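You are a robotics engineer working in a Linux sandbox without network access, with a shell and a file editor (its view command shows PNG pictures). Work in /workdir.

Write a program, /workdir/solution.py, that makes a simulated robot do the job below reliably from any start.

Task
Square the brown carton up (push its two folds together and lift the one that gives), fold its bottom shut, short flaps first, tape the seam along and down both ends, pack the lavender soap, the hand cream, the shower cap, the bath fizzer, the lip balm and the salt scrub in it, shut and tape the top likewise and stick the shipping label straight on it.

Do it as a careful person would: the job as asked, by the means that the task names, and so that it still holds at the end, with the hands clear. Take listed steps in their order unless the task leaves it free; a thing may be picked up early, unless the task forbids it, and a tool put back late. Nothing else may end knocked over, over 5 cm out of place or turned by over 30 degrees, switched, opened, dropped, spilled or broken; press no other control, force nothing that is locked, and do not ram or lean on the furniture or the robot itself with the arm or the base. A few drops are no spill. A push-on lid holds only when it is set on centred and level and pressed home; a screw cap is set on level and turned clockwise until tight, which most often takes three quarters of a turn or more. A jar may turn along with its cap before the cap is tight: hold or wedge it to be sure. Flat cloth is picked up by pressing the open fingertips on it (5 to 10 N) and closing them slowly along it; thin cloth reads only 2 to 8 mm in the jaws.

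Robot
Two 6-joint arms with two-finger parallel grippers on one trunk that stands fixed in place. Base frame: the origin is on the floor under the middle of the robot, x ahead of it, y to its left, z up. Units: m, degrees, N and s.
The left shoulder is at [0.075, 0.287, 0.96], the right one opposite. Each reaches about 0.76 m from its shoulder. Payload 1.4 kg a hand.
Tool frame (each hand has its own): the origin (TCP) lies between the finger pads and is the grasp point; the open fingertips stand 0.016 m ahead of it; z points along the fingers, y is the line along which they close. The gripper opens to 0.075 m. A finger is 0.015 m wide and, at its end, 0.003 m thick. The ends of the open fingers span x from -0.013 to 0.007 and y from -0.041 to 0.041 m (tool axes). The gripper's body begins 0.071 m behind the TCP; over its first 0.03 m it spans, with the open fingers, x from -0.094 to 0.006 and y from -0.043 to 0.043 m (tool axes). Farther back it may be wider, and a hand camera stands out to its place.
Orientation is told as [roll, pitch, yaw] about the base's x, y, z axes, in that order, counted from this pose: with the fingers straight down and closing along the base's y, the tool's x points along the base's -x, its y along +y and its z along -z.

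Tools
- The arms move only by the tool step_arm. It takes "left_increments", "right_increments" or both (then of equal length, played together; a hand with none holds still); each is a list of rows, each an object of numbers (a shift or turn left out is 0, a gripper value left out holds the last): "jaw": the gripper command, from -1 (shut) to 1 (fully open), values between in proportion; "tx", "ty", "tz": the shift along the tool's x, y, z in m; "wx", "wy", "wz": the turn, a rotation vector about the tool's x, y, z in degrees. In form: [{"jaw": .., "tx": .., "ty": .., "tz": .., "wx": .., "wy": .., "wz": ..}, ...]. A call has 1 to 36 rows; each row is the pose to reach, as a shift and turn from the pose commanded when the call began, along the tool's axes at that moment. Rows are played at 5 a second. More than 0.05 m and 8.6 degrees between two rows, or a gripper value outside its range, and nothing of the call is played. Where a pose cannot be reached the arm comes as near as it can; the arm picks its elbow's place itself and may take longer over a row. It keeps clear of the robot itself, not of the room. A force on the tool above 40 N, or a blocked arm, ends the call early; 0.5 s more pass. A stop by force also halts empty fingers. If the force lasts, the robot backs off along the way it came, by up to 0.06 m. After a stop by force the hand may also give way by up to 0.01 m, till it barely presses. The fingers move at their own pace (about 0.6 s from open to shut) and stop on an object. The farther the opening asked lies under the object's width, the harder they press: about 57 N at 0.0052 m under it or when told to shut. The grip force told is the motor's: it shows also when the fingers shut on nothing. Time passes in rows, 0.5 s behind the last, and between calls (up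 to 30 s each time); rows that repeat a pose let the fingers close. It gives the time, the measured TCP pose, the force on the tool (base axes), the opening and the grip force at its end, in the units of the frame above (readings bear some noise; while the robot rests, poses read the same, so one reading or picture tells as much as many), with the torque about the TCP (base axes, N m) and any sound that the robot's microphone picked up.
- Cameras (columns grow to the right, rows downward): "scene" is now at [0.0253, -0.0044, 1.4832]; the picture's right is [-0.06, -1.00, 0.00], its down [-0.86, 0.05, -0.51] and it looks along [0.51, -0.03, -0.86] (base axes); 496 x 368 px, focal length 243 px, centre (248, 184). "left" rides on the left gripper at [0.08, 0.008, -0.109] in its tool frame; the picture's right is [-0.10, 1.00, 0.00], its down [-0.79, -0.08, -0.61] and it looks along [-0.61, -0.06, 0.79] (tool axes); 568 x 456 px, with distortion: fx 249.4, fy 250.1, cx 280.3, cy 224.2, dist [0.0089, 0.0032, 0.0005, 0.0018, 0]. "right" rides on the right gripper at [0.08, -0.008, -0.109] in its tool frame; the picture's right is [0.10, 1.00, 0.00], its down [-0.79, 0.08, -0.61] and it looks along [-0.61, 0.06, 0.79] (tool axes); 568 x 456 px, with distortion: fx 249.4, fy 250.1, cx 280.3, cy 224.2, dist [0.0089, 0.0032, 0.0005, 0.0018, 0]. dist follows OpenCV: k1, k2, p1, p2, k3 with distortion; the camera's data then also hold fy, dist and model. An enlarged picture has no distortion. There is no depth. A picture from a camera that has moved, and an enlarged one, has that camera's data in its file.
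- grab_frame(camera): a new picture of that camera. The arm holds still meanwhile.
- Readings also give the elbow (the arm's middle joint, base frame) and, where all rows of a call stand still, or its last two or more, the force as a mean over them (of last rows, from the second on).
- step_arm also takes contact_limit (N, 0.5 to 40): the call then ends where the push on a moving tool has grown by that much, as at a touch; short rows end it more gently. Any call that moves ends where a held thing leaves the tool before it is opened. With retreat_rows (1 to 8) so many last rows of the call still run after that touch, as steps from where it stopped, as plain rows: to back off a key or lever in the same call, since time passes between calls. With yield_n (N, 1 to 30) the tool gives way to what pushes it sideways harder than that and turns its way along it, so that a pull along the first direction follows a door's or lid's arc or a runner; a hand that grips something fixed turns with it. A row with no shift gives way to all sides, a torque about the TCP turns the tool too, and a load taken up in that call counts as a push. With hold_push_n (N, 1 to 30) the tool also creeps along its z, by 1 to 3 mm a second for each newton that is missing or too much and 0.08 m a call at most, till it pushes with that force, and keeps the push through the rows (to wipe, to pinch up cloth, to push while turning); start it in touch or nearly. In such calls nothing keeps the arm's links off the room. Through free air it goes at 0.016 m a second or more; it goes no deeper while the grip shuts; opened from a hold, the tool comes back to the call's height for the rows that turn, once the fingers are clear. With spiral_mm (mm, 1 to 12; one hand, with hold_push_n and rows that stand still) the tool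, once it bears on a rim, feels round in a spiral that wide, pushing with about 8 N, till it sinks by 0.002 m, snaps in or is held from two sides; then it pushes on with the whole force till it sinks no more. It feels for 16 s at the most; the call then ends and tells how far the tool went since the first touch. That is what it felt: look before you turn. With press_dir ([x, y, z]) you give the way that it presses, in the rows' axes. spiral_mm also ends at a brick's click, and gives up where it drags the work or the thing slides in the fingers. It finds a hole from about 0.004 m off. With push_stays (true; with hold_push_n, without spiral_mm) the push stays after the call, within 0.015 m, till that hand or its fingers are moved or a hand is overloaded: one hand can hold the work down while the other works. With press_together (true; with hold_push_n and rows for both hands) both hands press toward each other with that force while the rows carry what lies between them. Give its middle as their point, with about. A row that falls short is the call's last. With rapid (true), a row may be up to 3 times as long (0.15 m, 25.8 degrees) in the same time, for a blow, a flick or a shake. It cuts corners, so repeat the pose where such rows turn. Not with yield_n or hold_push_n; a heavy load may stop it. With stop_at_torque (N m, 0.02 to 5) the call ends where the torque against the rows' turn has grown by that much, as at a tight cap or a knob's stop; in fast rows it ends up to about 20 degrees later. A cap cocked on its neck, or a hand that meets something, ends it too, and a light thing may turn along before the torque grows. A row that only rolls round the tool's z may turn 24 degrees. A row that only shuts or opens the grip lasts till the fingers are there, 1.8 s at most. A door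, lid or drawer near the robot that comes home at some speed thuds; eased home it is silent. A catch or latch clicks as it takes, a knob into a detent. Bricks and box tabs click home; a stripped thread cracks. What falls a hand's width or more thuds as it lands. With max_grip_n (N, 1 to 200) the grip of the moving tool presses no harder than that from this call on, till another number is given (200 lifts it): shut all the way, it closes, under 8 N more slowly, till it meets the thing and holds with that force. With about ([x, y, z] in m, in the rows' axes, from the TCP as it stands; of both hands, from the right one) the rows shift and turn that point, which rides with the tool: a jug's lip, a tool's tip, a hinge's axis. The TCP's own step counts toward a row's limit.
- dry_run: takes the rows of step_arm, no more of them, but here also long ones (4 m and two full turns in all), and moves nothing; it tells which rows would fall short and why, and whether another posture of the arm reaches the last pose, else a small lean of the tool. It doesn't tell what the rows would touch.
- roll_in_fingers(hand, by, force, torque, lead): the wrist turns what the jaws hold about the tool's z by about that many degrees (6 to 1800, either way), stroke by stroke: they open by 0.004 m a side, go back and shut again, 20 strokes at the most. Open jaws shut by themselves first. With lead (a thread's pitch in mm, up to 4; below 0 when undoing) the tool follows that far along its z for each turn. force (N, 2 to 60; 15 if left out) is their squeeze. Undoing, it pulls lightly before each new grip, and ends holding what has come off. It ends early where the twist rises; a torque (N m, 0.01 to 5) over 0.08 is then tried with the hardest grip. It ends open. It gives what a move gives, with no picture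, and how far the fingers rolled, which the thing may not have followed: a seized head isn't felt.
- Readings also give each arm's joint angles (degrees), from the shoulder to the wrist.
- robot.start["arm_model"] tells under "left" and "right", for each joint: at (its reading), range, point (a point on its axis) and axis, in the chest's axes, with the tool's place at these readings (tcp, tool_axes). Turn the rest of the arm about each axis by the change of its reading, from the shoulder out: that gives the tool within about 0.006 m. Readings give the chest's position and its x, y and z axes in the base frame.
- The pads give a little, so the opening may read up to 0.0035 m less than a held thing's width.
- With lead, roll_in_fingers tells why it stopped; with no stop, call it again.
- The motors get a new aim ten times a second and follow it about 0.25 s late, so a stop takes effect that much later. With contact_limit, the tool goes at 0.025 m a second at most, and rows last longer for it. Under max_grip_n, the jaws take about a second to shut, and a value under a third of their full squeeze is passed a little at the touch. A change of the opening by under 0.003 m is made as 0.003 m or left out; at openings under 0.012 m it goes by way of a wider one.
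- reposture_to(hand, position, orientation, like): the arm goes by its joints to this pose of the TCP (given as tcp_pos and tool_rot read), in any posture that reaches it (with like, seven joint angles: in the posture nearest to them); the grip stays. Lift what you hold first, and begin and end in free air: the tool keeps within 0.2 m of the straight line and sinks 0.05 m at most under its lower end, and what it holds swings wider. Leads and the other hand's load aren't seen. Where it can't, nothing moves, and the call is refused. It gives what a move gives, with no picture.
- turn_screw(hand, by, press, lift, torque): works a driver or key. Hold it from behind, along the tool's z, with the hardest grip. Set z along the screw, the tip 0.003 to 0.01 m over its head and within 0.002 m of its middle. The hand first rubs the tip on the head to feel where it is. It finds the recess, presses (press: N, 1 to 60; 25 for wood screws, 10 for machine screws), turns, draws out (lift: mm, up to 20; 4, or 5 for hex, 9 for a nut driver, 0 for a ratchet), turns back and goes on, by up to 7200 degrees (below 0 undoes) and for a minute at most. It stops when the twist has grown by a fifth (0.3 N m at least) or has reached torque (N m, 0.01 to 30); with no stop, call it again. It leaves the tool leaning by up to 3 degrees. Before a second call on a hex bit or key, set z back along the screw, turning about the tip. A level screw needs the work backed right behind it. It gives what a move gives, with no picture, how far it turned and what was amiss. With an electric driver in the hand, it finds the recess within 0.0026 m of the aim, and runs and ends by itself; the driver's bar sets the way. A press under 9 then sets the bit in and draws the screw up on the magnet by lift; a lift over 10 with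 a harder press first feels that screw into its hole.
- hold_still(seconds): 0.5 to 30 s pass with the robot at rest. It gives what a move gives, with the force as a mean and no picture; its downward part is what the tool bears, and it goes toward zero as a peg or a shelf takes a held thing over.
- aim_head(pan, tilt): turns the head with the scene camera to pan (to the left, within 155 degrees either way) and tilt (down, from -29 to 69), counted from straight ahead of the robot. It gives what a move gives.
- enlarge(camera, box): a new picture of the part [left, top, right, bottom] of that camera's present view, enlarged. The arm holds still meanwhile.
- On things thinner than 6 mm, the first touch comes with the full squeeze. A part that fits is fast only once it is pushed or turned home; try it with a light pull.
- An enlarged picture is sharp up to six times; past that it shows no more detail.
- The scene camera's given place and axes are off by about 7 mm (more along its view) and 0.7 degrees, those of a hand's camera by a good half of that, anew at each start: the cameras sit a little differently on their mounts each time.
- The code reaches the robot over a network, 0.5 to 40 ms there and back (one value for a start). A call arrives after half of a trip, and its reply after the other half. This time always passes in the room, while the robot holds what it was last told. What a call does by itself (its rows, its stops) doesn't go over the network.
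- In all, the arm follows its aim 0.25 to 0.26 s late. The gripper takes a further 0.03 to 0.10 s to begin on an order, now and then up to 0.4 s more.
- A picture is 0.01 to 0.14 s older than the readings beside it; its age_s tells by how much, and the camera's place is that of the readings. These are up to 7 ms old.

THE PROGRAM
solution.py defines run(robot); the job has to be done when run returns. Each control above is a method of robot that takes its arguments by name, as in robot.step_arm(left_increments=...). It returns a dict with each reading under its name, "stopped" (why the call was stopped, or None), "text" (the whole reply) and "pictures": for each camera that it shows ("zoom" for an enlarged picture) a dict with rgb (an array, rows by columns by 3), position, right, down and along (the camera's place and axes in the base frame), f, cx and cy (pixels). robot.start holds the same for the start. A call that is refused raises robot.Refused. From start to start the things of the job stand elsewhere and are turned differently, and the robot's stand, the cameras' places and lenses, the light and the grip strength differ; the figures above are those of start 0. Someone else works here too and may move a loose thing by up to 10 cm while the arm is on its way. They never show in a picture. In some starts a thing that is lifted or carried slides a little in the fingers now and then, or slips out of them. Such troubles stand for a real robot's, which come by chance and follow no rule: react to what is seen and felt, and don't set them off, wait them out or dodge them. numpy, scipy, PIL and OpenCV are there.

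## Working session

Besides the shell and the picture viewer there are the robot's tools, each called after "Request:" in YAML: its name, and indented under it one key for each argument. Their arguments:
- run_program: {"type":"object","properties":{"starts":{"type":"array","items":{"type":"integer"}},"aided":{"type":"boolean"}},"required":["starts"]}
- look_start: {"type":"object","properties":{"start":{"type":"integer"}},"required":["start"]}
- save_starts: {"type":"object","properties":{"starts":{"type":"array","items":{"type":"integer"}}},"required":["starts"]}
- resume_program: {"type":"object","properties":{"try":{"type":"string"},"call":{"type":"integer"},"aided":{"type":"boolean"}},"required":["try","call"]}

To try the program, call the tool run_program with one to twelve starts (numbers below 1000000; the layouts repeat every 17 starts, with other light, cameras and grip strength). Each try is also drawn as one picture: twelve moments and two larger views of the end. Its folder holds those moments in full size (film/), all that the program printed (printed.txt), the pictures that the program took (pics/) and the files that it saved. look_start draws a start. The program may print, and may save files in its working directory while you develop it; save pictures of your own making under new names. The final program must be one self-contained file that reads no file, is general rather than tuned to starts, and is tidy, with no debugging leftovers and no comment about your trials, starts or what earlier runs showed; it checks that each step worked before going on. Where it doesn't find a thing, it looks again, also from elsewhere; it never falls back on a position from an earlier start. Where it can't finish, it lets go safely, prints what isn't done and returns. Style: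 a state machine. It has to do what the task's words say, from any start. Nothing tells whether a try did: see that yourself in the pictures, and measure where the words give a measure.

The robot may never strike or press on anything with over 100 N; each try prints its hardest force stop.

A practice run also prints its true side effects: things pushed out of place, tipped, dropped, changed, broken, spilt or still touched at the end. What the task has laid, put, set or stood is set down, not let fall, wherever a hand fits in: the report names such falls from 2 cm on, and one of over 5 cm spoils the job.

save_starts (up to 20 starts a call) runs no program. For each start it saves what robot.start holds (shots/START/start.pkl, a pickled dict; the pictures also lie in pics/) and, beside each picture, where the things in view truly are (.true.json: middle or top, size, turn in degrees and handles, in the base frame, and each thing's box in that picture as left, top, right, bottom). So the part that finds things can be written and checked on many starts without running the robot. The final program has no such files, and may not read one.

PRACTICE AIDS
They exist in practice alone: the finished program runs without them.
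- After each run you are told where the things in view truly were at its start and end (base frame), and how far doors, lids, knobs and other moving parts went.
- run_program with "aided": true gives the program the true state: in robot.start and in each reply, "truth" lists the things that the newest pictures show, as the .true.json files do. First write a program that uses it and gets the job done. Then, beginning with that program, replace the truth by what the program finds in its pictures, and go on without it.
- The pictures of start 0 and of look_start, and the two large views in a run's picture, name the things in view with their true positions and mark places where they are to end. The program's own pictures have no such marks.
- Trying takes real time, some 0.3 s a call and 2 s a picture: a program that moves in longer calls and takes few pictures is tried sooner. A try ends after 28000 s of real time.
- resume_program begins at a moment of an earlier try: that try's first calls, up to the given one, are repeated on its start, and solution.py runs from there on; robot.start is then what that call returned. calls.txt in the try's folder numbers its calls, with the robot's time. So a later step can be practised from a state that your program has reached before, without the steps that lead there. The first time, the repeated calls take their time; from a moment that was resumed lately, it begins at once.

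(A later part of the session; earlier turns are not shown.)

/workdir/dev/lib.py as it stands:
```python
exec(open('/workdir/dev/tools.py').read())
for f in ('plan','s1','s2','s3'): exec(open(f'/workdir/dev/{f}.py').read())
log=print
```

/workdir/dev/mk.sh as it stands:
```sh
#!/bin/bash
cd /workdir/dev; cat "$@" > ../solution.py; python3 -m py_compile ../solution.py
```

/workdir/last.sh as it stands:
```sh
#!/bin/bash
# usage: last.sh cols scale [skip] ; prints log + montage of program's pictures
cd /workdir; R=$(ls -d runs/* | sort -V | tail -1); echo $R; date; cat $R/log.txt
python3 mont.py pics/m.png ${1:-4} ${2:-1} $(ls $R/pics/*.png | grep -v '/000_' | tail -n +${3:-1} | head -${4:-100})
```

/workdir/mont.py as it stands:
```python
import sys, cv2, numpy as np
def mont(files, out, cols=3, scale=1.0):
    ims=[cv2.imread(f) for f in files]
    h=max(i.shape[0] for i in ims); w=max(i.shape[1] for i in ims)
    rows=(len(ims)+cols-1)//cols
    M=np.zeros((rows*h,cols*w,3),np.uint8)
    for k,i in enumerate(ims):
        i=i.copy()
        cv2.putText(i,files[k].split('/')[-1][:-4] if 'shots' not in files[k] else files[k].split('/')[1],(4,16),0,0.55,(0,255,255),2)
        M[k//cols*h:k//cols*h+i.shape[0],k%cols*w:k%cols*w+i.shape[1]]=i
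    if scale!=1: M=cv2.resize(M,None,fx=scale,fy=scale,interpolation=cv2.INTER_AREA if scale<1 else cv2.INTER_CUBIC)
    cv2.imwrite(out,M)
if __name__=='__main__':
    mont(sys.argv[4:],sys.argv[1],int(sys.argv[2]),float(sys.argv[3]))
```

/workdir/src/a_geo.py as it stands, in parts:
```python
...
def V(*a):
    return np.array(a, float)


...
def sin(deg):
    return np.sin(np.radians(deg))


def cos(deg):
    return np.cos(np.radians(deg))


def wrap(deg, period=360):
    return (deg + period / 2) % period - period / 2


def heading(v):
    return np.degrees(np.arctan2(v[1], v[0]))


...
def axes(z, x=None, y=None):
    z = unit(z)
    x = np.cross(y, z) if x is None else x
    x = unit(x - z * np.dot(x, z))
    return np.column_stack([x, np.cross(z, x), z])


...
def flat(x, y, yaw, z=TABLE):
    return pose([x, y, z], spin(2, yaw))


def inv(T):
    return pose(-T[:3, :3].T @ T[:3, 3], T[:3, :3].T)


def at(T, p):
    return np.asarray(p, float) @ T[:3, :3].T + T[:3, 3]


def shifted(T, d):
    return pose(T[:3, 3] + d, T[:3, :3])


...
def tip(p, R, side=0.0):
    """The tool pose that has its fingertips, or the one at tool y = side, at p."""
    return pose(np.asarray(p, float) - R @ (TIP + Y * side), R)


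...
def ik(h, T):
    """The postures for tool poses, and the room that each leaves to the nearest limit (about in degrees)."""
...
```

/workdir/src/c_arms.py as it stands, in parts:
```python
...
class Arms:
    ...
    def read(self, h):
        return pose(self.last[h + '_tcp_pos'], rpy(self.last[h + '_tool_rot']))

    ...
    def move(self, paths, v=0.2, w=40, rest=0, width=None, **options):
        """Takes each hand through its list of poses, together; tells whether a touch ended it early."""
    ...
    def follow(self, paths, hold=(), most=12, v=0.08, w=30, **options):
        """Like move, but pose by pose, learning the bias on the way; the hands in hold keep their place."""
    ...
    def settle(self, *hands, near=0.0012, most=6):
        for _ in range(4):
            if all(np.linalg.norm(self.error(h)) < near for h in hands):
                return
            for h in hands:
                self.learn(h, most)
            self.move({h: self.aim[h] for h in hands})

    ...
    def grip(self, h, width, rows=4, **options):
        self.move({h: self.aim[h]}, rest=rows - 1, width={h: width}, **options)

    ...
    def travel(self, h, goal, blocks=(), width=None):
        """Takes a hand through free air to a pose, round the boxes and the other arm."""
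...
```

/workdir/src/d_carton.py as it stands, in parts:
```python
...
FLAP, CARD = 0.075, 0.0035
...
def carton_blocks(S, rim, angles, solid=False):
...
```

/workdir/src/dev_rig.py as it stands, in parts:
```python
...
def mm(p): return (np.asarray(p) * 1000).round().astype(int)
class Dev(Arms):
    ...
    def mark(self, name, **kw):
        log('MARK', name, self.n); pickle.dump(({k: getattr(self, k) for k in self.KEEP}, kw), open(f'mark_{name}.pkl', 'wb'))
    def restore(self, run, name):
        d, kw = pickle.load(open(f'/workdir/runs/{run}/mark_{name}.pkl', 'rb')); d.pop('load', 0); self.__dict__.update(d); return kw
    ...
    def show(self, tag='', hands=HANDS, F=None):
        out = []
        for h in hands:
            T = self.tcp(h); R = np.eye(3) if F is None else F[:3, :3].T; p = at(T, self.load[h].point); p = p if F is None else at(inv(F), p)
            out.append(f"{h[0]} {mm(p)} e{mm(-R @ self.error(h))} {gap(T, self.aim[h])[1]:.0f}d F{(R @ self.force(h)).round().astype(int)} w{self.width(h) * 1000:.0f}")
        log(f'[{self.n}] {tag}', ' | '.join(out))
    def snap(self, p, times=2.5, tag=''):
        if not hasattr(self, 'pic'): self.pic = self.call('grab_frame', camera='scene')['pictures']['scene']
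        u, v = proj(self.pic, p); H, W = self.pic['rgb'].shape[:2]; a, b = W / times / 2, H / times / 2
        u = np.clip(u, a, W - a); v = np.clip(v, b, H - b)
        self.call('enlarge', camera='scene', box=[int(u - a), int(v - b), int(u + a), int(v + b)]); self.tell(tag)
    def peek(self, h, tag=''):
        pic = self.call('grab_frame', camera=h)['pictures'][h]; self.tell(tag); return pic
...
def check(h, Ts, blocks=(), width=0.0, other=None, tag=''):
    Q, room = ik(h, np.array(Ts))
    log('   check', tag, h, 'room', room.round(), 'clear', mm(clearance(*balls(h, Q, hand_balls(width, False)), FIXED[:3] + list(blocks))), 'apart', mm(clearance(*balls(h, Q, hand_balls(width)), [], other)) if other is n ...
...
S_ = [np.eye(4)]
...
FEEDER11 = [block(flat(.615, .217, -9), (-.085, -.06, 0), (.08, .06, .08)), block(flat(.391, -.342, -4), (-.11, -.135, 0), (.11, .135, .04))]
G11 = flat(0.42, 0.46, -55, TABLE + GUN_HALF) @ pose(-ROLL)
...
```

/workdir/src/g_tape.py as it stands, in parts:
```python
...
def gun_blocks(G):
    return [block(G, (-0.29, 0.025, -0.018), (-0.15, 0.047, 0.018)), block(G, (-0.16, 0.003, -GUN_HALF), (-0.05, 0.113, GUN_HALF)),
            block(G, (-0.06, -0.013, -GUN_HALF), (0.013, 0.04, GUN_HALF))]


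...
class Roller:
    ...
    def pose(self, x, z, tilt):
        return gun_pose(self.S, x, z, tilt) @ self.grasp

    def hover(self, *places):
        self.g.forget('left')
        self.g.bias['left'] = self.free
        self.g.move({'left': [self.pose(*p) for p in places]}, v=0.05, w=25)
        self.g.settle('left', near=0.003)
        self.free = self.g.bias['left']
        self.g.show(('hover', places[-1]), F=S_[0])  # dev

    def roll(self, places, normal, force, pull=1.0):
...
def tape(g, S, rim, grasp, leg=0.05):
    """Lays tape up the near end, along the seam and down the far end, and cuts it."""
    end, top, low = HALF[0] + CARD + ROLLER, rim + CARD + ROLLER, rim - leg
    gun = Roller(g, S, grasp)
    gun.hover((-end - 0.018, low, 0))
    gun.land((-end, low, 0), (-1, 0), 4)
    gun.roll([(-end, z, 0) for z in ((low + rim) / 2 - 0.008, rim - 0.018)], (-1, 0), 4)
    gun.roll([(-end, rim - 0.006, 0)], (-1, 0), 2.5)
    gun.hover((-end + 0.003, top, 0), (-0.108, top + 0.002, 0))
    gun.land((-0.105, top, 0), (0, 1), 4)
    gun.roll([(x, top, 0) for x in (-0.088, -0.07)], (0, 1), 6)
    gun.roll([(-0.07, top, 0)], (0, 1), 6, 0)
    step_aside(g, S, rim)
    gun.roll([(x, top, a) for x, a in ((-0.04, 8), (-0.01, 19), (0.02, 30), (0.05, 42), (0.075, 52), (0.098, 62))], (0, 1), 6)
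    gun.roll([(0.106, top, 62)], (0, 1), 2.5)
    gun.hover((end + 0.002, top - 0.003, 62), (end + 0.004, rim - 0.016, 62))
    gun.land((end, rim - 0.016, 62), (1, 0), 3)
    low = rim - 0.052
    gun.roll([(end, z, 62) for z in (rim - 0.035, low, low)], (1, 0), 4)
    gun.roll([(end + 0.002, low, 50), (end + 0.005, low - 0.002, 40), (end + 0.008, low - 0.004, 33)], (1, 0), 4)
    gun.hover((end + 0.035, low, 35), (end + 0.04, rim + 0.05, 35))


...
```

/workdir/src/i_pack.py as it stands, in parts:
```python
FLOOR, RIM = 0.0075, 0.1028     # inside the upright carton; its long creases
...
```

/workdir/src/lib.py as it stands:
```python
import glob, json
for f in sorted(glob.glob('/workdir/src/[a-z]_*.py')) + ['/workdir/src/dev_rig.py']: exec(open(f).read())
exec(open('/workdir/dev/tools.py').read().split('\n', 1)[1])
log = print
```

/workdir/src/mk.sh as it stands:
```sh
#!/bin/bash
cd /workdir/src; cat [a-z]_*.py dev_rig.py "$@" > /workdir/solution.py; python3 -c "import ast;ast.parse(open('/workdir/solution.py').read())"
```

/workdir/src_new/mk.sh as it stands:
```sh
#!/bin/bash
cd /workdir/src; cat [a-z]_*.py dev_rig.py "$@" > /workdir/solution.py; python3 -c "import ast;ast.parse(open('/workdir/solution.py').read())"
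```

View /workdir/pics/m.png

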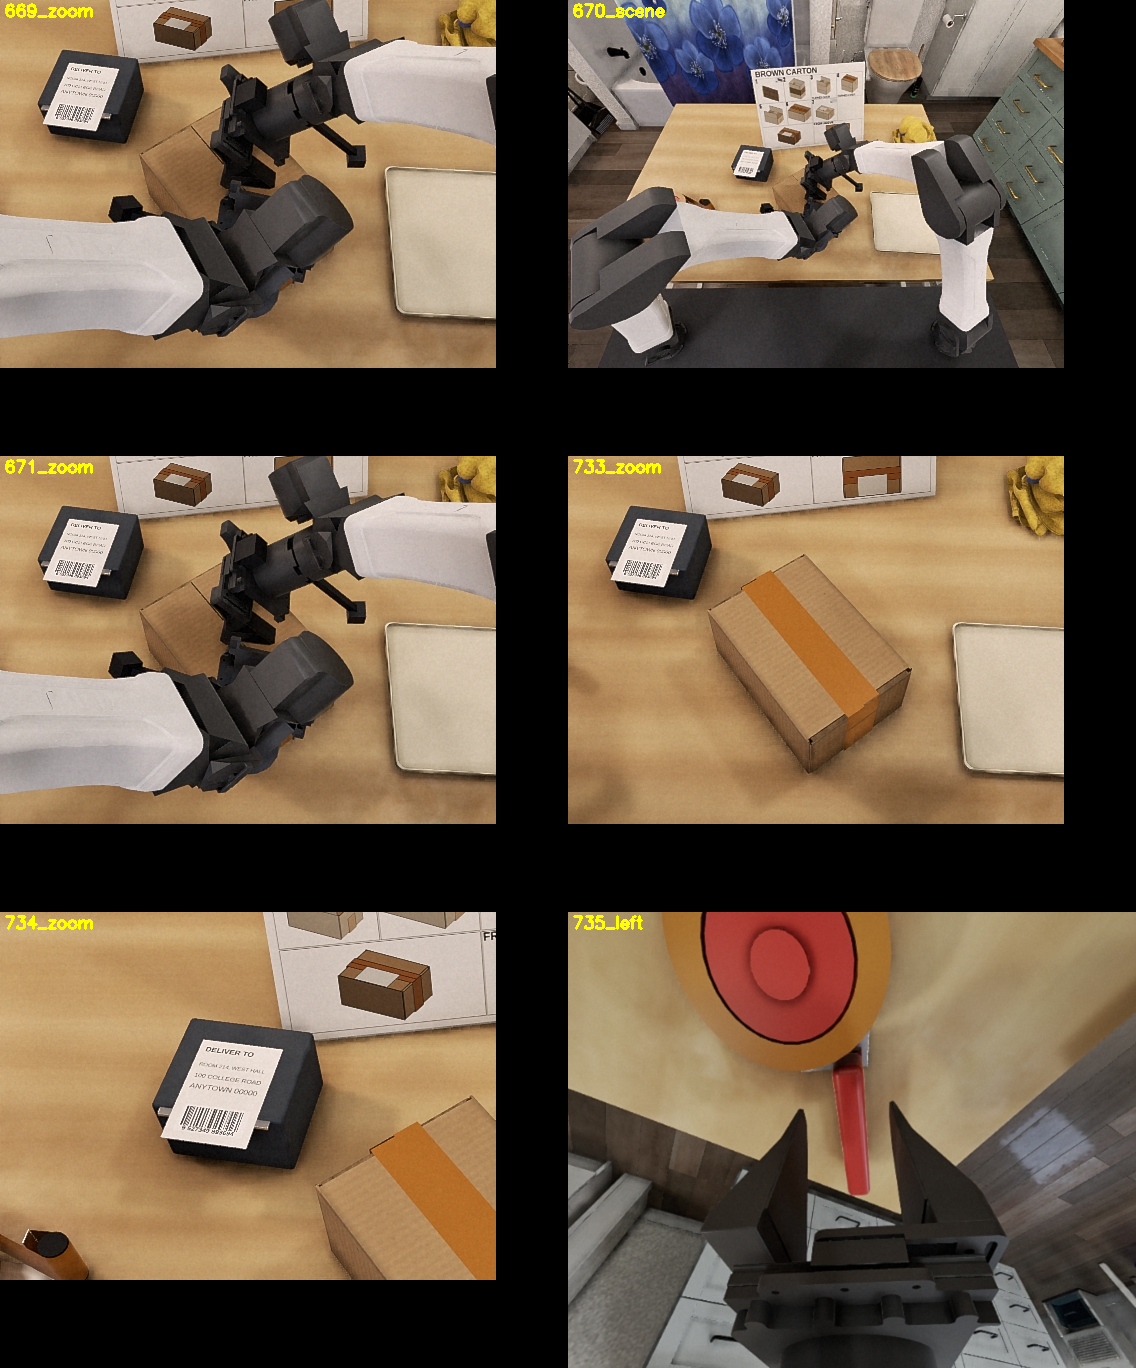

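View /workdir/runs/067_start11/film.png

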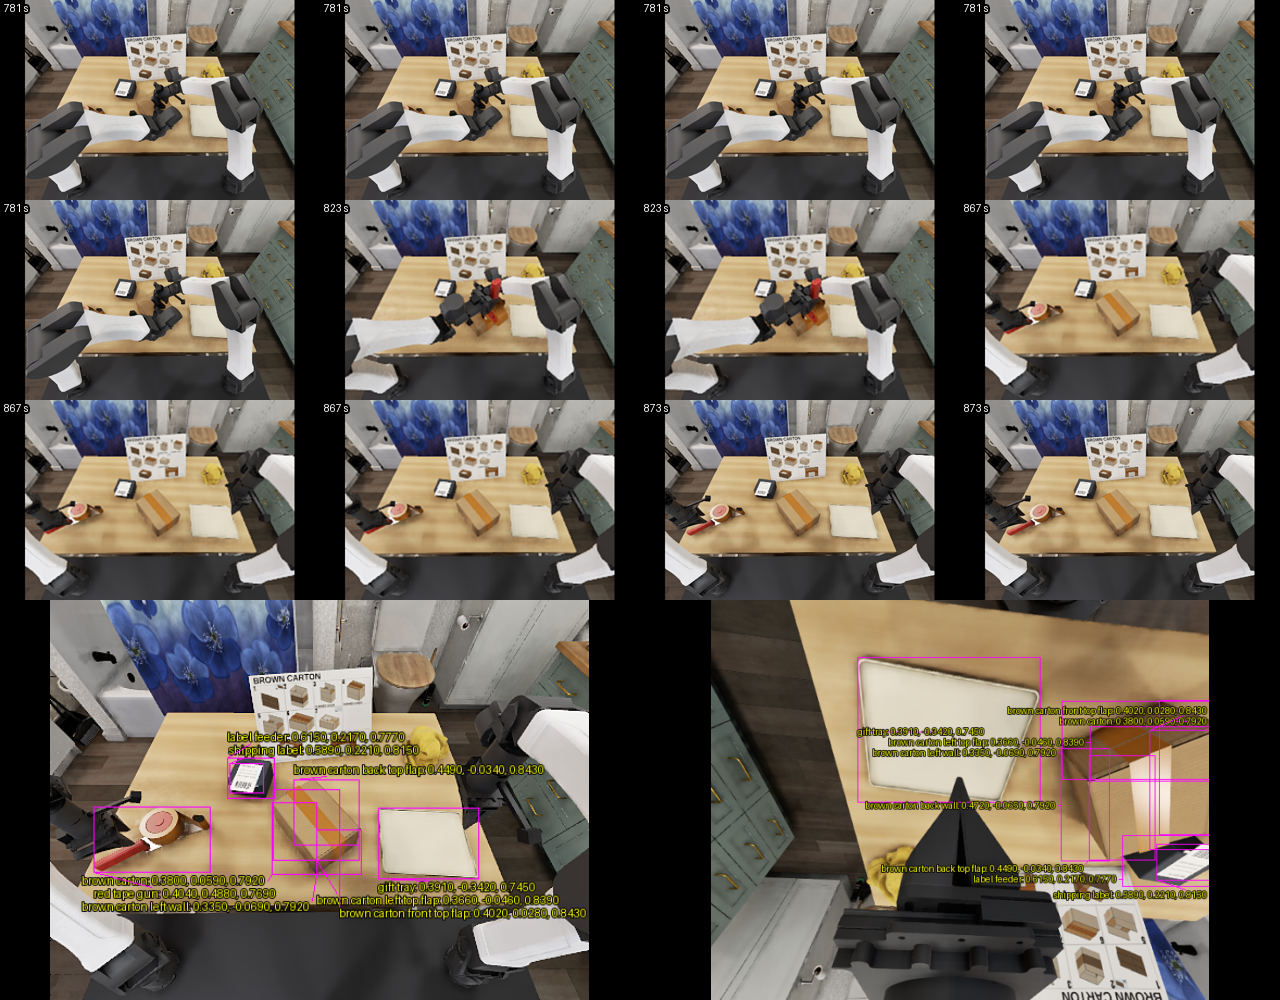

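```bash
cd /workdir/src; python3 - <<'E'
s=open('g_tape.py').read()
s=s.replace("""    gun.roll([(end + 0.002, low, 50), (end + 0.005, low - 0.002, 40), (end + 0.008, low - 0.004, 33)], (1, 0), 4)
    gun.hover((end + 0.035, low, 35), (end + 0.04, rim + 0.05, 35))
""","""    for out, tilt in ((0.002, 50), (0.005, 40), (0.008, 33)):
        gun.roll([(end + out, low, tilt)], (1, 0), 4)
        if 'snap' in g.last['text']:
            break
    gun.hover((end + 0.035, low, tilt), (end + 0.04, rim + 0.05, 35))
""")
open('g_tape.py','w').write(s)
E
cat > j_label.py <<'E'


LABEL = V(0.057, 0.038)    # half its length and width; its frame has x from the free end to the end on the feeder


def label_grasp(pitch, up):
    return tip([0.016 - LABEL[0], 0, -0.003], axes([cos(pitch), 0, -sin(pitch)], y=up * Z))
E
cat > x1.py <<'E'
def label_now(g,F):
    for t in g.fresh:
        if 'label' in t['name'] and 'feeder' not in t['name']: log('      label', mm(at(inv(F),t['centre'])), 'yaw', wrap(t['yaw']+90-heading(F[:3,0]),180), 'tilt', t['tilt'], t.get('size'), t.get('foot_top_z'))
def trial(g):
    S=S_[0]=g.restore('067_start11','taped')['S']; rim=RIM; box=FEEDER11[1:]+gun_blocks(G11)+carton_blocks(S,rim,[None]*4,True)
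    L=flat(.589,.221,-9,.815); P=S@pose([0,.033,rim+CARD])
    for pitch in (25,35,45):
        for up in (1,-1):
            T=label_grasp(pitch,up); check('left',[L@T,shifted(L@T,-.05*L[:3,0]),P@T,shifted(P@T,.06*Z)],box,0.02,tag=(pitch,up))
    T=label_grasp(32,1)
    g.travel('left',shifted(L@T,-.05*L[:3,0]),box+FEEDER11,width=0.026); g.settle('left'); g.peek('left')
    g.follow({'left':[shifted(L@T,-.025*L[:3,0]),L@T]},v=.05); g.settle('left'); g.peek('left'); g.mark('at')
    g.grip('left',0,rows=5); g.show('grip',F=L); g.peek('left'); label_now(g,L)
    for d in ((-.005,0,.012),(-.02,0,.03),(-.05,0,.06),(-.08,0,.1)):
        g.follow({'left':shifted(L@T,L[:3,:3]@V(*d))},v=.04); g.show(d,['left'],F=L); g.snap(L[:3,3],4); label_now(g,L)
    g.peek('left'); g.mark('peeled')
E
./mk.sh x1.py; cat > /tmp/a.py <<'E'
exec(open('/workdir/src/lib.py').read())
S=flat(.425,-.003,36); rim=RIM;  box=FEEDER11[1:]+gun_blocks(G11)+carton_blocks(S,rim,[None]*4,True)
L=flat(.589,.221,-9,.815); P=S@pose([0,.033,rim+CARD])
for pitch in (25,35,45):
    for up in (1,-1):
        T=label_grasp(pitch,up); check('left',[L@T,shifted(L@T,-.05*L[:3,0]),P@T,shifted(P@T,.06*Z)],box,0.02,tag=(pitch,up))
        print(ik('left',P@T)[0].round())
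E
python3 /tmp/a.py
```

```text
   check (25, 1) left room [26. 17.  6. -3.] clear [15 41 -6 54] apart 
[ 65.  68.  52.  82. 153.  24.]
   check (25, -1) left room [ 27.  18. -33. -33.] clear [18 14 -6 54] apart 
[  67.   49.   90.   67.  152. -151.]
   check (35, 1) left room [32. 31. 13.  5.] clear [13 40 -1 59] apart 
[ 63.  61.  59.  73. 144.  15.]
   check (35, -1) left room [ 33.  31. -44. -44.] clear [35 28 -1 59] apart 
[  65.   42.   95.   58.  144. -162.]
   check (45, 1) left room [32. 33. 15.  9.] clear [12 39  4 64] apart 
[ 60.  56.  63.  68. 135.   9.]
   check (45, -1) left room [ 33.  34. -51. -51.] clear [51 40  4 64] apart 
[  62.   37.   97.   54.  134. -169.]
```

```bash
cd /workdir/src; sed -i 's/label_grasp(32,1)/label_grasp(36,1)/' x1.py; ./mk.sh x1.py
```

```text
(no output)
```

Request:
resume_program:
  try: "067_start11"
  call: 662
  aided: true

```text
start 11: the program ran to its end; ended at 893 s after 21 calls; force stops 0; side effects: pc label is still touched; picture: runs/068_start11/film.png
truly, at the start (base frame, m): lavender soap middle [0.336, -0.424, 0.758], turned -1.0 degrees; brown carton inside top [0.382, 0.14, 0.818], turned -79.0 degrees; hand cream middle [0.356, -0.34, 0.759], turned -7.0 degrees; shower cap middle [0.342, -0.254, 0.757], turned -1.0 degrees; bath fizzer middle [0.457, -0.262, 0.762], turned -7.0 degrees; lip balm middle [0.459, -0.347, 0.754], turned -4.0 degrees; salt scrub middle [0.441, -0.428, 0.762], turned -4.0 degrees; shipping label middle [0.589, 0.221, 0.815], turned -99.0 degrees; brown carton front bottom flap middle [0.339, 0.132, 0.742], turned to 0.0 degrees (shut 90.0, open 0.0); brown carton back bottom flap middle [0.367, -0.015, 0.751], turned to 0.0 degrees (shut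 90.0, open 0.0); brown carton left bottom flap middle [0.336, 0.167, 0.748], turned to 0.0 degrees (shut 90.0, open 0.0); brown carton right bottom flap middle [0.377, -0.049, 0.744], turned to -0.0 degrees (shut 90.0, open 0.0); gift tray middle [0.391, -0.342, 0.745], turned -4.0 degrees; brown carton back wall middle [0.454, 0.001, 0.751], turned to 178.0 degrees (shut 90.0, open 0.0); brown carton left wall middle [0.419, 0.183, 0.748], turned to 2.0 degrees (shut 90.0, open 0.0); brown carton right wall middle [0.461, -0.034, 0.744], turned to 2.0 degrees (shut 90.0, open 0.0)
truly, at the end (base frame, m): brown carton middle [0.38, 0.059, 0.792], turned 36.0 degrees; shipping label middle [0.498, 0.236, 0.888], turned -100.0 degrees; label feeder middle [0.615, 0.217, 0.777], turned -99.0 degrees; brown carton right top flap middle [0.486, 0.04, 0.839], turned to 90.0 degrees (shut 90.0, open 0.0); brown carton right wall middle [0.516, 0.062, 0.792], turned to 89.0 degrees (shut 90.0, open 0.0); brown carton front top flap middle [0.402, 0.028, 0.843], turned to 90.3 degrees (shut 90.0, open 0.0); gift tray middle [0.391, -0.342, 0.745], turned -4.0 degrees; red tape gun middle [0.404, 0.488, 0.769], turned -55.0 degrees; brown carton back top flap middle [0.449, -0.034, 0.843], turned to 90.3 degrees (shut 90.0, open 0.0); brown carton front bottom flap middle [0.402, 0.028, 0.742], turned to 90.0 degrees (shut 90.0, open 0.0); brown carton left top flap middle [0.366, -0.046, 0.839], turned to 90.0 degrees (shut 90.0, open 0.0); brown carton left wall middle [0.335, -0.069, 0.792], turned to 89.0 degrees (shut 90.0, open 0.0); brown carton back wall middle [0.472, -0.065, 0.792], turned to 91.0 degrees (shut 90.0, open 0.0); carton leaflet middle [0.837, -0.002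, 0.873], turned -82.0 degrees
truly, parts that move: brown carton front bottom flap turns from 90 (shut) to 0 (open) degrees: 0 at the start, 0 to 90 on the way, 90 at the end; brown carton back bottom flap turns from 90 (shut) to 0 (open) degrees: 0 at the start, 0 to 0 on the way, 0 at the end; brown carton left bottom flap turns from 90 (shut) to 0 (open) degrees: 0 at the start, 0 to 0 on the way, 0 at the end; brown carton right bottom flap turns from 90 (shut) to 0 (open) degrees: -0 at the start, -0 to -0 on the way, -0 at the end; brown carton back wall turns from 90 (shut) to 0 (open) degrees: 178 at the start, 90.9 to 178 on the way, 91 at the end; brown carton left wall turns from 90 (shut) to 0 (open) degrees: 2 at the start, 2 to 89.1 on the way, 89 at the end; brown carton right wall turns from 90 (shut) to 0 (open) degrees: 2 at the start, 2 to 89.1 on the way, 89 at the end; brown carton back top flap turns from 90 (shut) to 0 (open) degrees: 90.3 at the start, 90.3 to 90.3 on the way, 90.3 at the end
```

```bash
cd /workdir; ./last.sh 3 0.8
```

```text
runs/068_start11
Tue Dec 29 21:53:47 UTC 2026
   check (25, 1) left room [26. 17.  6. -3.] clear [15 42 -6 54] apart 
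   check (25, -1) left room [ 27.  18. -33. -33.] clear [18 14 -6 54] apart 
   check (35, 1) left room [32. 31. 13.  5.] clear [13 40 -1 59] apart 
   check (35, -1) left room [ 33.  31. -44. -44.] clear [35 28 -1 59] apart 
   check (45, 1) left room [32. 33. 15.  9.] clear [12 39  4 64] apart 
   check (45, -1) left room [ 33.  34. -51. -51.] clear [51 40  4 64] apart 
       [380  59 792]y36t90 bT=90 bw=91 fT=90 lT=90 lw=89 rT=90 red tape gun [404 488 769] y-55 t0 z[740 798] rw=89
       [380  59 792]y36t90 bT=90 bw=91 fB=90 fT=90 lT=90 lw=89 rT=90 red tape gun [404 488 769] y-55 t0 z[740 798] rw=89
MARK at 671
[672] grip l [-36   1   5] e[5 1 8] 2d F[ 5  1 -6] w0 | r [-199 -588  167] e[ 1  2 -2] 0d F[0 0 0] w0
       [380  59 792]y36t90 bT=90 bw=91 fB=90 fT=90 lT=90 lw=89 rT=90 red tape gun [404 488 769] y-55 t0 z[740 798] rw=89
      label [ 7 -1 11] yaw -1.0 tilt 0 [0.076, 0.114, 0.0] [0.815, 0.837]
[674] (-0.005, 0, 0.012) l [-46   0   8] e[ 0  0 -1] 1d F[-2  0  2] w0
       [380  59 792]y36t90 bT=90 bw=91 fB=90 fT=90 lT=90 lw=89 rT=90 red tape gun [404 488 769] y-55 t0 z[740 798] rw=89
      label [-2  0 12] yaw -1.0 tilt 3 [0.076, 0.114, 0.0] [0.815, 0.84]
[677] (-0.02, 0, 0.03) l [-61   0  26] e[ 0  0 -1] 1d F[-2  0  2] w0
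       [380  59 792]y36t90 bT=90 bw=91 fB=90 fT=90 lT=90 lw=89 rT=90 red tape gun [404 488 769] y-55 t0 z[740 798] rw=89
      label [-19   1  22] yaw -1.0 tilt 21 [0.076, 0.114, 0.0] [0.815, 0.858]
[679] (-0.05, 0, 0.06) l [-91  -1  56] e[ 0 -1 -1] 1d F[-3 -1  1] w0
       [380  59 792]y36t90 bT=90 bw=91 fB=90 fT=90 lT=90 lw=89 rT=90 red tape gun [404 488 769] y-55 t0 z[740 798] rw=89
      label [-57   0  36] yaw -1.0 tilt 41 [0.076, 0.114, 0.0] [0.815, 0.888]
[681] (-0.08, 0, 0.1) l [-121    0   97] e[0 0 0] 0d F[-4  0  1] w0
       [380  59 792]y36t90 bT=90 bw=91 fB=90 fT=90 lT=90 lw=89 rT=90 red tape gun [404 488 769] y-55 t0 z[740 798] rw=89
      label [-92   1  73] yaw -1.0 tilt 47 [0.076, 0.114, 0.0] [0.848, 0.928]
       [380  59 792]y36t90 bT=90 bw=91 fB=90 fT=90 lT=90 lw=89 rT=90 red tape gun [404 488 769] y-55 t0 z[740 798] rw=89
MARK peeled 683
```

View /workdir/pics/m.png

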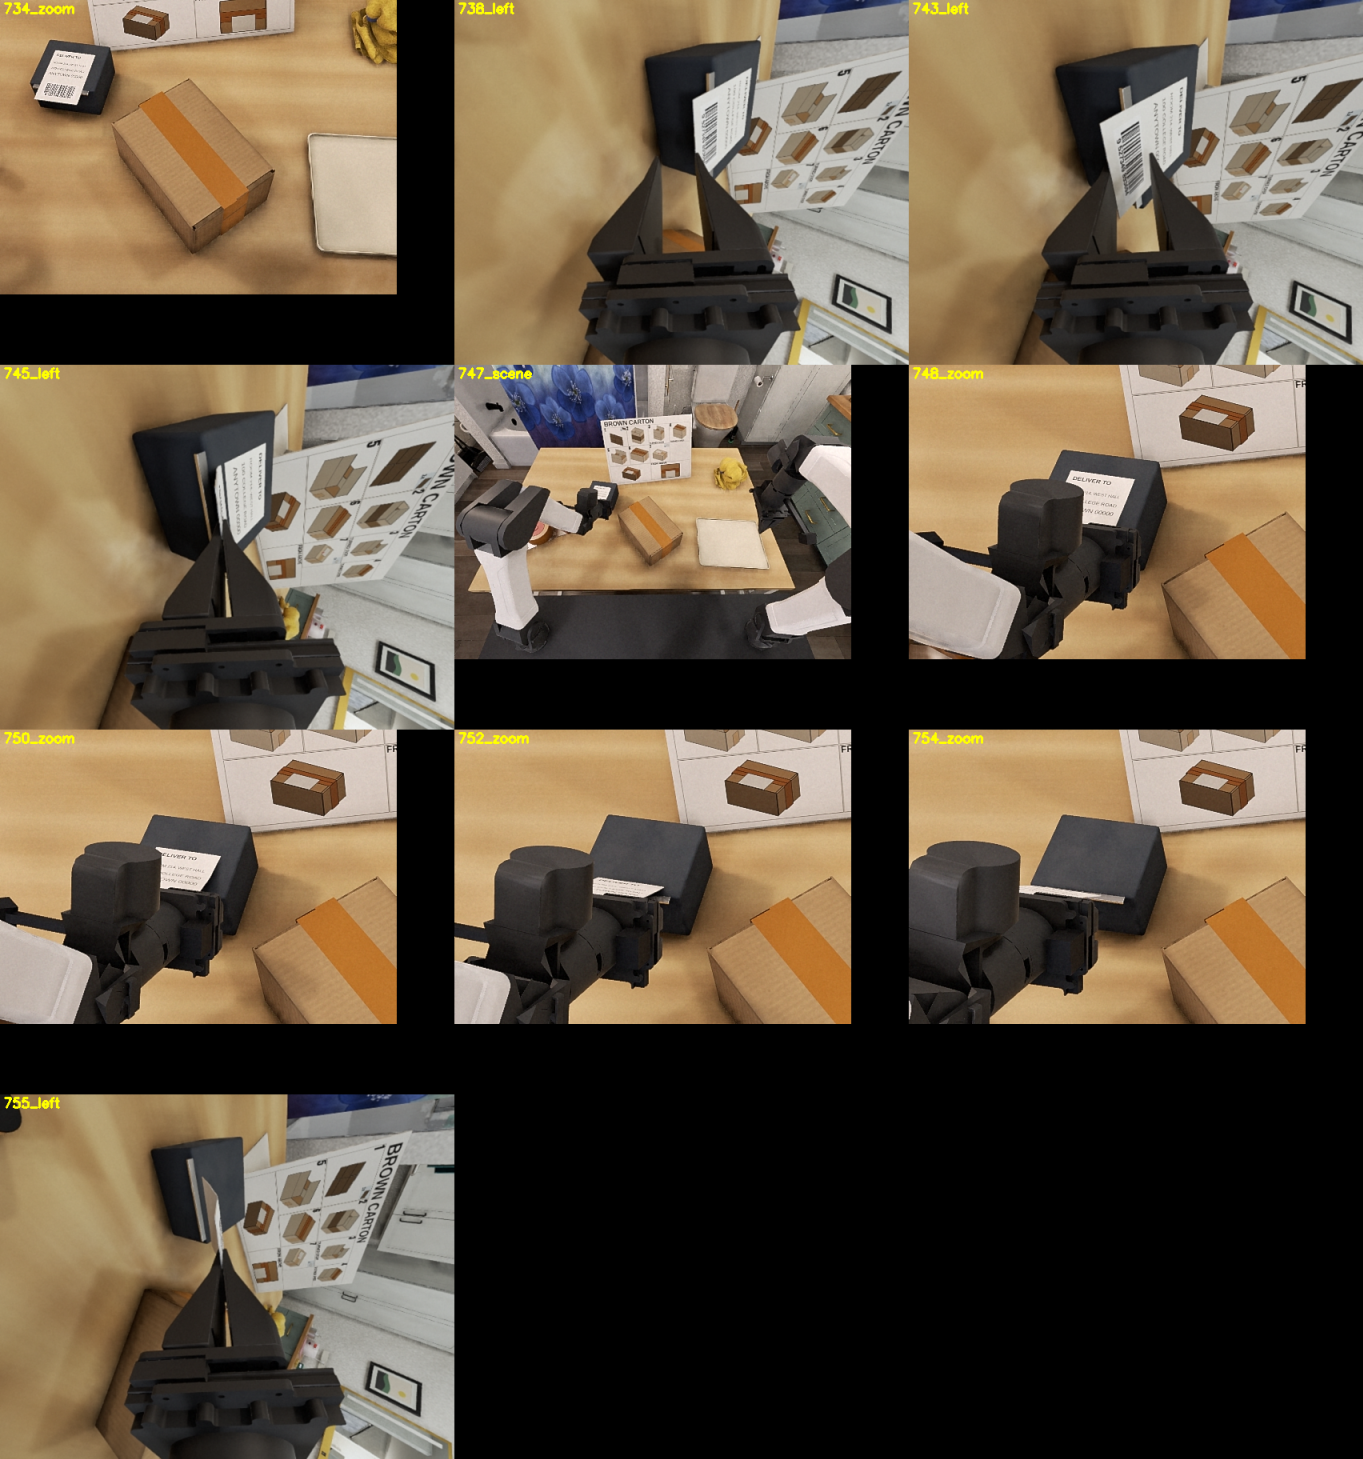

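```bash
cd /workdir/src; cat > x1.py <<'E'
def label_now(g,F):
    for t in g.fresh:
        if 'label' in t['name'] and 'feeder' not in t['name']: log('      label', mm(at(inv(F),t['centre'])), 'yaw', wrap(t['yaw']+90-heading(F[:3,0]),180), 'tilt', t['tilt'], t.get('foot_top_z'))
def trial(g):
    g.restore('068_start11','peeled'); S=S_[0]=flat(.425,-.003,36); rim=RIM; box=FEEDER11+gun_blocks(G11)+carton_blocks(S,rim,[None]*4,True)
    P=S@pose([0,.033,rim+CARD]); R=label_grasp(36,1)[:3,:3]; free=0.094
    def T(z,x=None): return P@tip([LABEL[0]-np.sqrt(free**2-z*z) if x is None else x,0,z],R)
    g.move({'left':shifted(g.aim['left'],Z*.03)})
    g.travel('left',shifted(T(.068),Z*.025),box); g.settle('left'); g.peek('left'); label_now(g,P)
    for z in (.068,.05,.03,.015,.007):
        g.follow({'left':T(z)},v=.04); g.show(z,['left'],F=P); g.peek('left'); label_now(g,P)
    g.mark('laid')
    g.grip('left',0.008); g.show('open',['left'],F=P); g.peek('left'); label_now(g,P)
    for x,z in ((-.05,.009),(-.07,.012),(-.1,.04)):
        g.move({'left':T(z,x)},v=.03); g.show(z,['left'],F=P); g.peek('left'); label_now(g,P)
    g.mark('free'); g.move({'left':T(.1,-.2)}); g.snap(P[:3,3],3)
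E
./mk.sh x1.py
```

```text
(no output)
```

Request:
resume_program:
  try: "068_start11"
  call: 683
  aided: true

```text
start 11: the program ran to its end; ended at 912 s after 28 calls; force stops 0; side effects: none; picture: runs/069_start11/film.png
truly, at the start (base frame, m): lavender soap middle [0.336, -0.424, 0.758], turned -1.0 degrees; brown carton inside top [0.382, 0.14, 0.818], turned -79.0 degrees; hand cream middle [0.356, -0.34, 0.759], turned -7.0 degrees; shower cap middle [0.342, -0.254, 0.757], turned -1.0 degrees; bath fizzer middle [0.457, -0.262, 0.762], turned -7.0 degrees; lip balm middle [0.459, -0.347, 0.754], turned -4.0 degrees; salt scrub middle [0.441, -0.428, 0.762], turned -4.0 degrees; shipping label middle [0.589, 0.221, 0.815], turned -99.0 degrees; brown carton front bottom flap middle [0.339, 0.132, 0.742], turned to 0.0 degrees (shut 90.0, open 0.0); brown carton back bottom flap middle [0.367, -0.015, 0.751], turned to 0.0 degrees (shut 90.0, open 0.0); brown carton left bottom flap middle [0.336, 0.167, 0.748], turned to 0.0 degrees (shut 90.0, open 0.0); brown carton right bottom flap middle [0.377, -0.049, 0.744], turned to -0.0 degrees (shut 90.0, open 0.0); gift tray middle [0.391, -0.342, 0.745], turned -4.0 degrees; brown carton back wall middle [0.454, 0.001, 0.751], turned to 178.0 degrees (shut 90.0, open 0.0); brown carton left wall middle [0.419, 0.183, 0.748], turned to 2.0 degrees (shut 90.0, open 0.0); brown carton right wall middle [0.461, -0.034, 0.744], turned to 2.0 degrees (shut 90.0, open 0.0)
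truly, at the end (base frame, m): brown carton middle [0.38, 0.059, 0.792], turned 36.0 degrees; salt scrub middle [0.352, -0.019, 0.765], turned -26.0 degrees; shipping label middle [0.412, 0.019, 0.845], turned -55.0 degrees; brown carton left top flap middle [0.365, -0.046, 0.839], turned to 90.0 degrees (shut 90.0, open 0.0); brown carton left wall middle [0.335, -0.069, 0.792], turned to 89.0 degrees (shut 90.0, open 0.0); brown carton front top flap middle [0.402, 0.028, 0.843], turned to 90.3 degrees (shut 90.0, open 0.0); brown carton back top flap middle [0.449, -0.034, 0.843], turned to 90.3 degrees (shut 90.0, open 0.0); brown carton left bottom flap middle [0.365, -0.046, 0.745], turned to 89.7 degrees (shut 90.0, open 0.0); brown carton back wall middle [0.471, -0.065, 0.792], turned to 91.0 degrees (shut 90.0, open 0.0); brown carton right top flap middle [0.486, 0.04, 0.839], turned to 90.0 degrees (shut 90.0, open 0.0); brown carton right wall middle [0.516, 0.062, 0.792], turned to 89.0 degrees (shut 90.0, open 0.0); gift tray middle [0.391, -0.342, 0.745], turned -4.0 degrees; label feeder middle [0.615, 0.217, 0.777], turned -99.0 degrees
truly, parts that move: brown carton front bottom flap turns from 90 (shut) to 0 (open) degrees: 0 at the start, 0 to 90 on the way, 90 at the end; brown carton back bottom flap turns from 90 (shut) to 0 (open) degrees: 0 at the start, 0 to 0 on the way, 0 at the end; brown carton left bottom flap turns from 90 (shut) to 0 (open) degrees: 0 at the start, 0 to 89.7 on the way, 89.7 at the end; brown carton right bottom flap turns from 90 (shut) to 0 (open) degrees: -0 at the start, -0 to -0 on the way, -0 at the end; brown carton back wall turns from 90 (shut) to 0 (open) degrees: 178 at the start, 91 to 178 on the way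, 91 at the end; brown carton left wall turns from 90 (shut) to 0 (open) degrees: 2 at the start, 2 to 89 on the way, 89 at the end; brown carton right wall turns from 90 (shut) to 0 (open) degrees: 2 at the start, 2 to 89 on the way, 89 at the end; brown carton left top flap turns from 90 (shut) to 0 (open) degrees: 90 at the start, 90 to 90 on the way, 90 at the end
```

```bash
cd /workdir; ./last.sh 4 0.6 2 | grep -v 'tape gun'
```

```text
runs/069_start11
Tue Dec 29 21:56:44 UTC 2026
       [380  59 792]y36t90 bT=90 bw=91 fT=90 lT=90 lw=89
      label [21 -5 67] yaw -1.0 tilt 47 [0.874, 0.953]
[691] 0.068 l [-7  2 69] e[1 2 1] 1d F[ 0  1 -1] w0
       [380  59 792]y36t90 bT=90 bw=91 fT=90 lT=90 lw=89 rw=89
      label [21 -4 45] yaw -1.0 tilt 48 [0.85, 0.931]
[693] 0.05 l [-21   1  50] e[1 1 0] 1d F[-1 -3  0] w0
       [380  59 792]y36t90 bT=90 bw=91 fT=90 lT=90 lw=89 rw=89
      label [14 -6 32] yaw -1.0 tilt 37 [0.845, 0.911]
[695] 0.03 l [-31   1  30] e[1 1 0] 1d F[-1 -4 -1] w0
       [380  59 792]y36t90 bT=90 bw=91 fT=90 lB=90 lT=90 lw=89
      label [ 9 -5 22] yaw -1.0 tilt 24 [0.844, 0.891]
[697] 0.015 l [-36   0  14] e[ 0  0 -1] 0d F[ 0  0 -1] w0
       [380  58 792]y36t90 bT=90 bw=91 fT=90 lB=90 lT=90 lw=89
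      label [ 6 -8 15] yaw -1.0 tilt 11 [0.845, 0.876]
[699] 0.007 l [-37   0   7] e[0 0 0] 0d F[ 0  2 -1] w0
       [380  59 792]y36t90 bT=90 bw=91 fT=90 lB=90 lT=90 lw=89
      label [ 5 -7 11] yaw -1.0 tilt 1 [0.845, 0.869]
MARK laid 700
[701] open l [-36   1   5] e[ 0  1 -2] 0d F[-1 -1  0] w8
       [380  59 792]y36t90 bT=90 bw=91 fT=90 lB=90 lT=90 lw=89
      label [ 3 -7  8] yaw -1.0 tilt 8 [0.845, 0.863]
[703] 0.009 l [-50   0   9] e[0 0 0] 1d F[-1 -5 -1] w8
       [380  59 792]y36t90 bT=90 bw=91 fT=90 lT=90 lw=89
      label [ 3 -7  7] yaw -1.0 tilt 7 [0.845, 0.861]
[705] 0.012 l [-69   0  11] e[ 1  0 -1] 0d F[-1 -2  0] w8
       [380  59 792]y36t90 bT=90 bw=91 fT=90 lT=90 lw=89
      label [ 2 -8 -1] yaw -1.0 tilt 1 [0.845, 0.846]
   call 707 | left hand out of reach, approached as far as the arm can: row 7 (row 7: joint 4 at its end (1 is at the shoulder); short by 0.008 m and 1.0 degrees)
[707] 0.04 l [-94   1  31] e[0 0 0] 0d F[2 5 0] w8
       [380  59 792]y36t90 bT=90 bw=91 fT=90 lB=90 lT=90 lw=89
      label [ 2 -8 -1] yaw -1.0 tilt 1 [0.845, 0.846]
MARK free 708
   call 709 | left hand out of reach, approached as far as the arm can: row 1 (row 1: joint 4 at its end (1 is at the shoulder); short by 0.025 m and 1.0 degrees)
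       [380  59 792]y36t90 bT=90 bw=91 fT=90 lB=90 lT=90 lw=89 rT=90 rw=89
```

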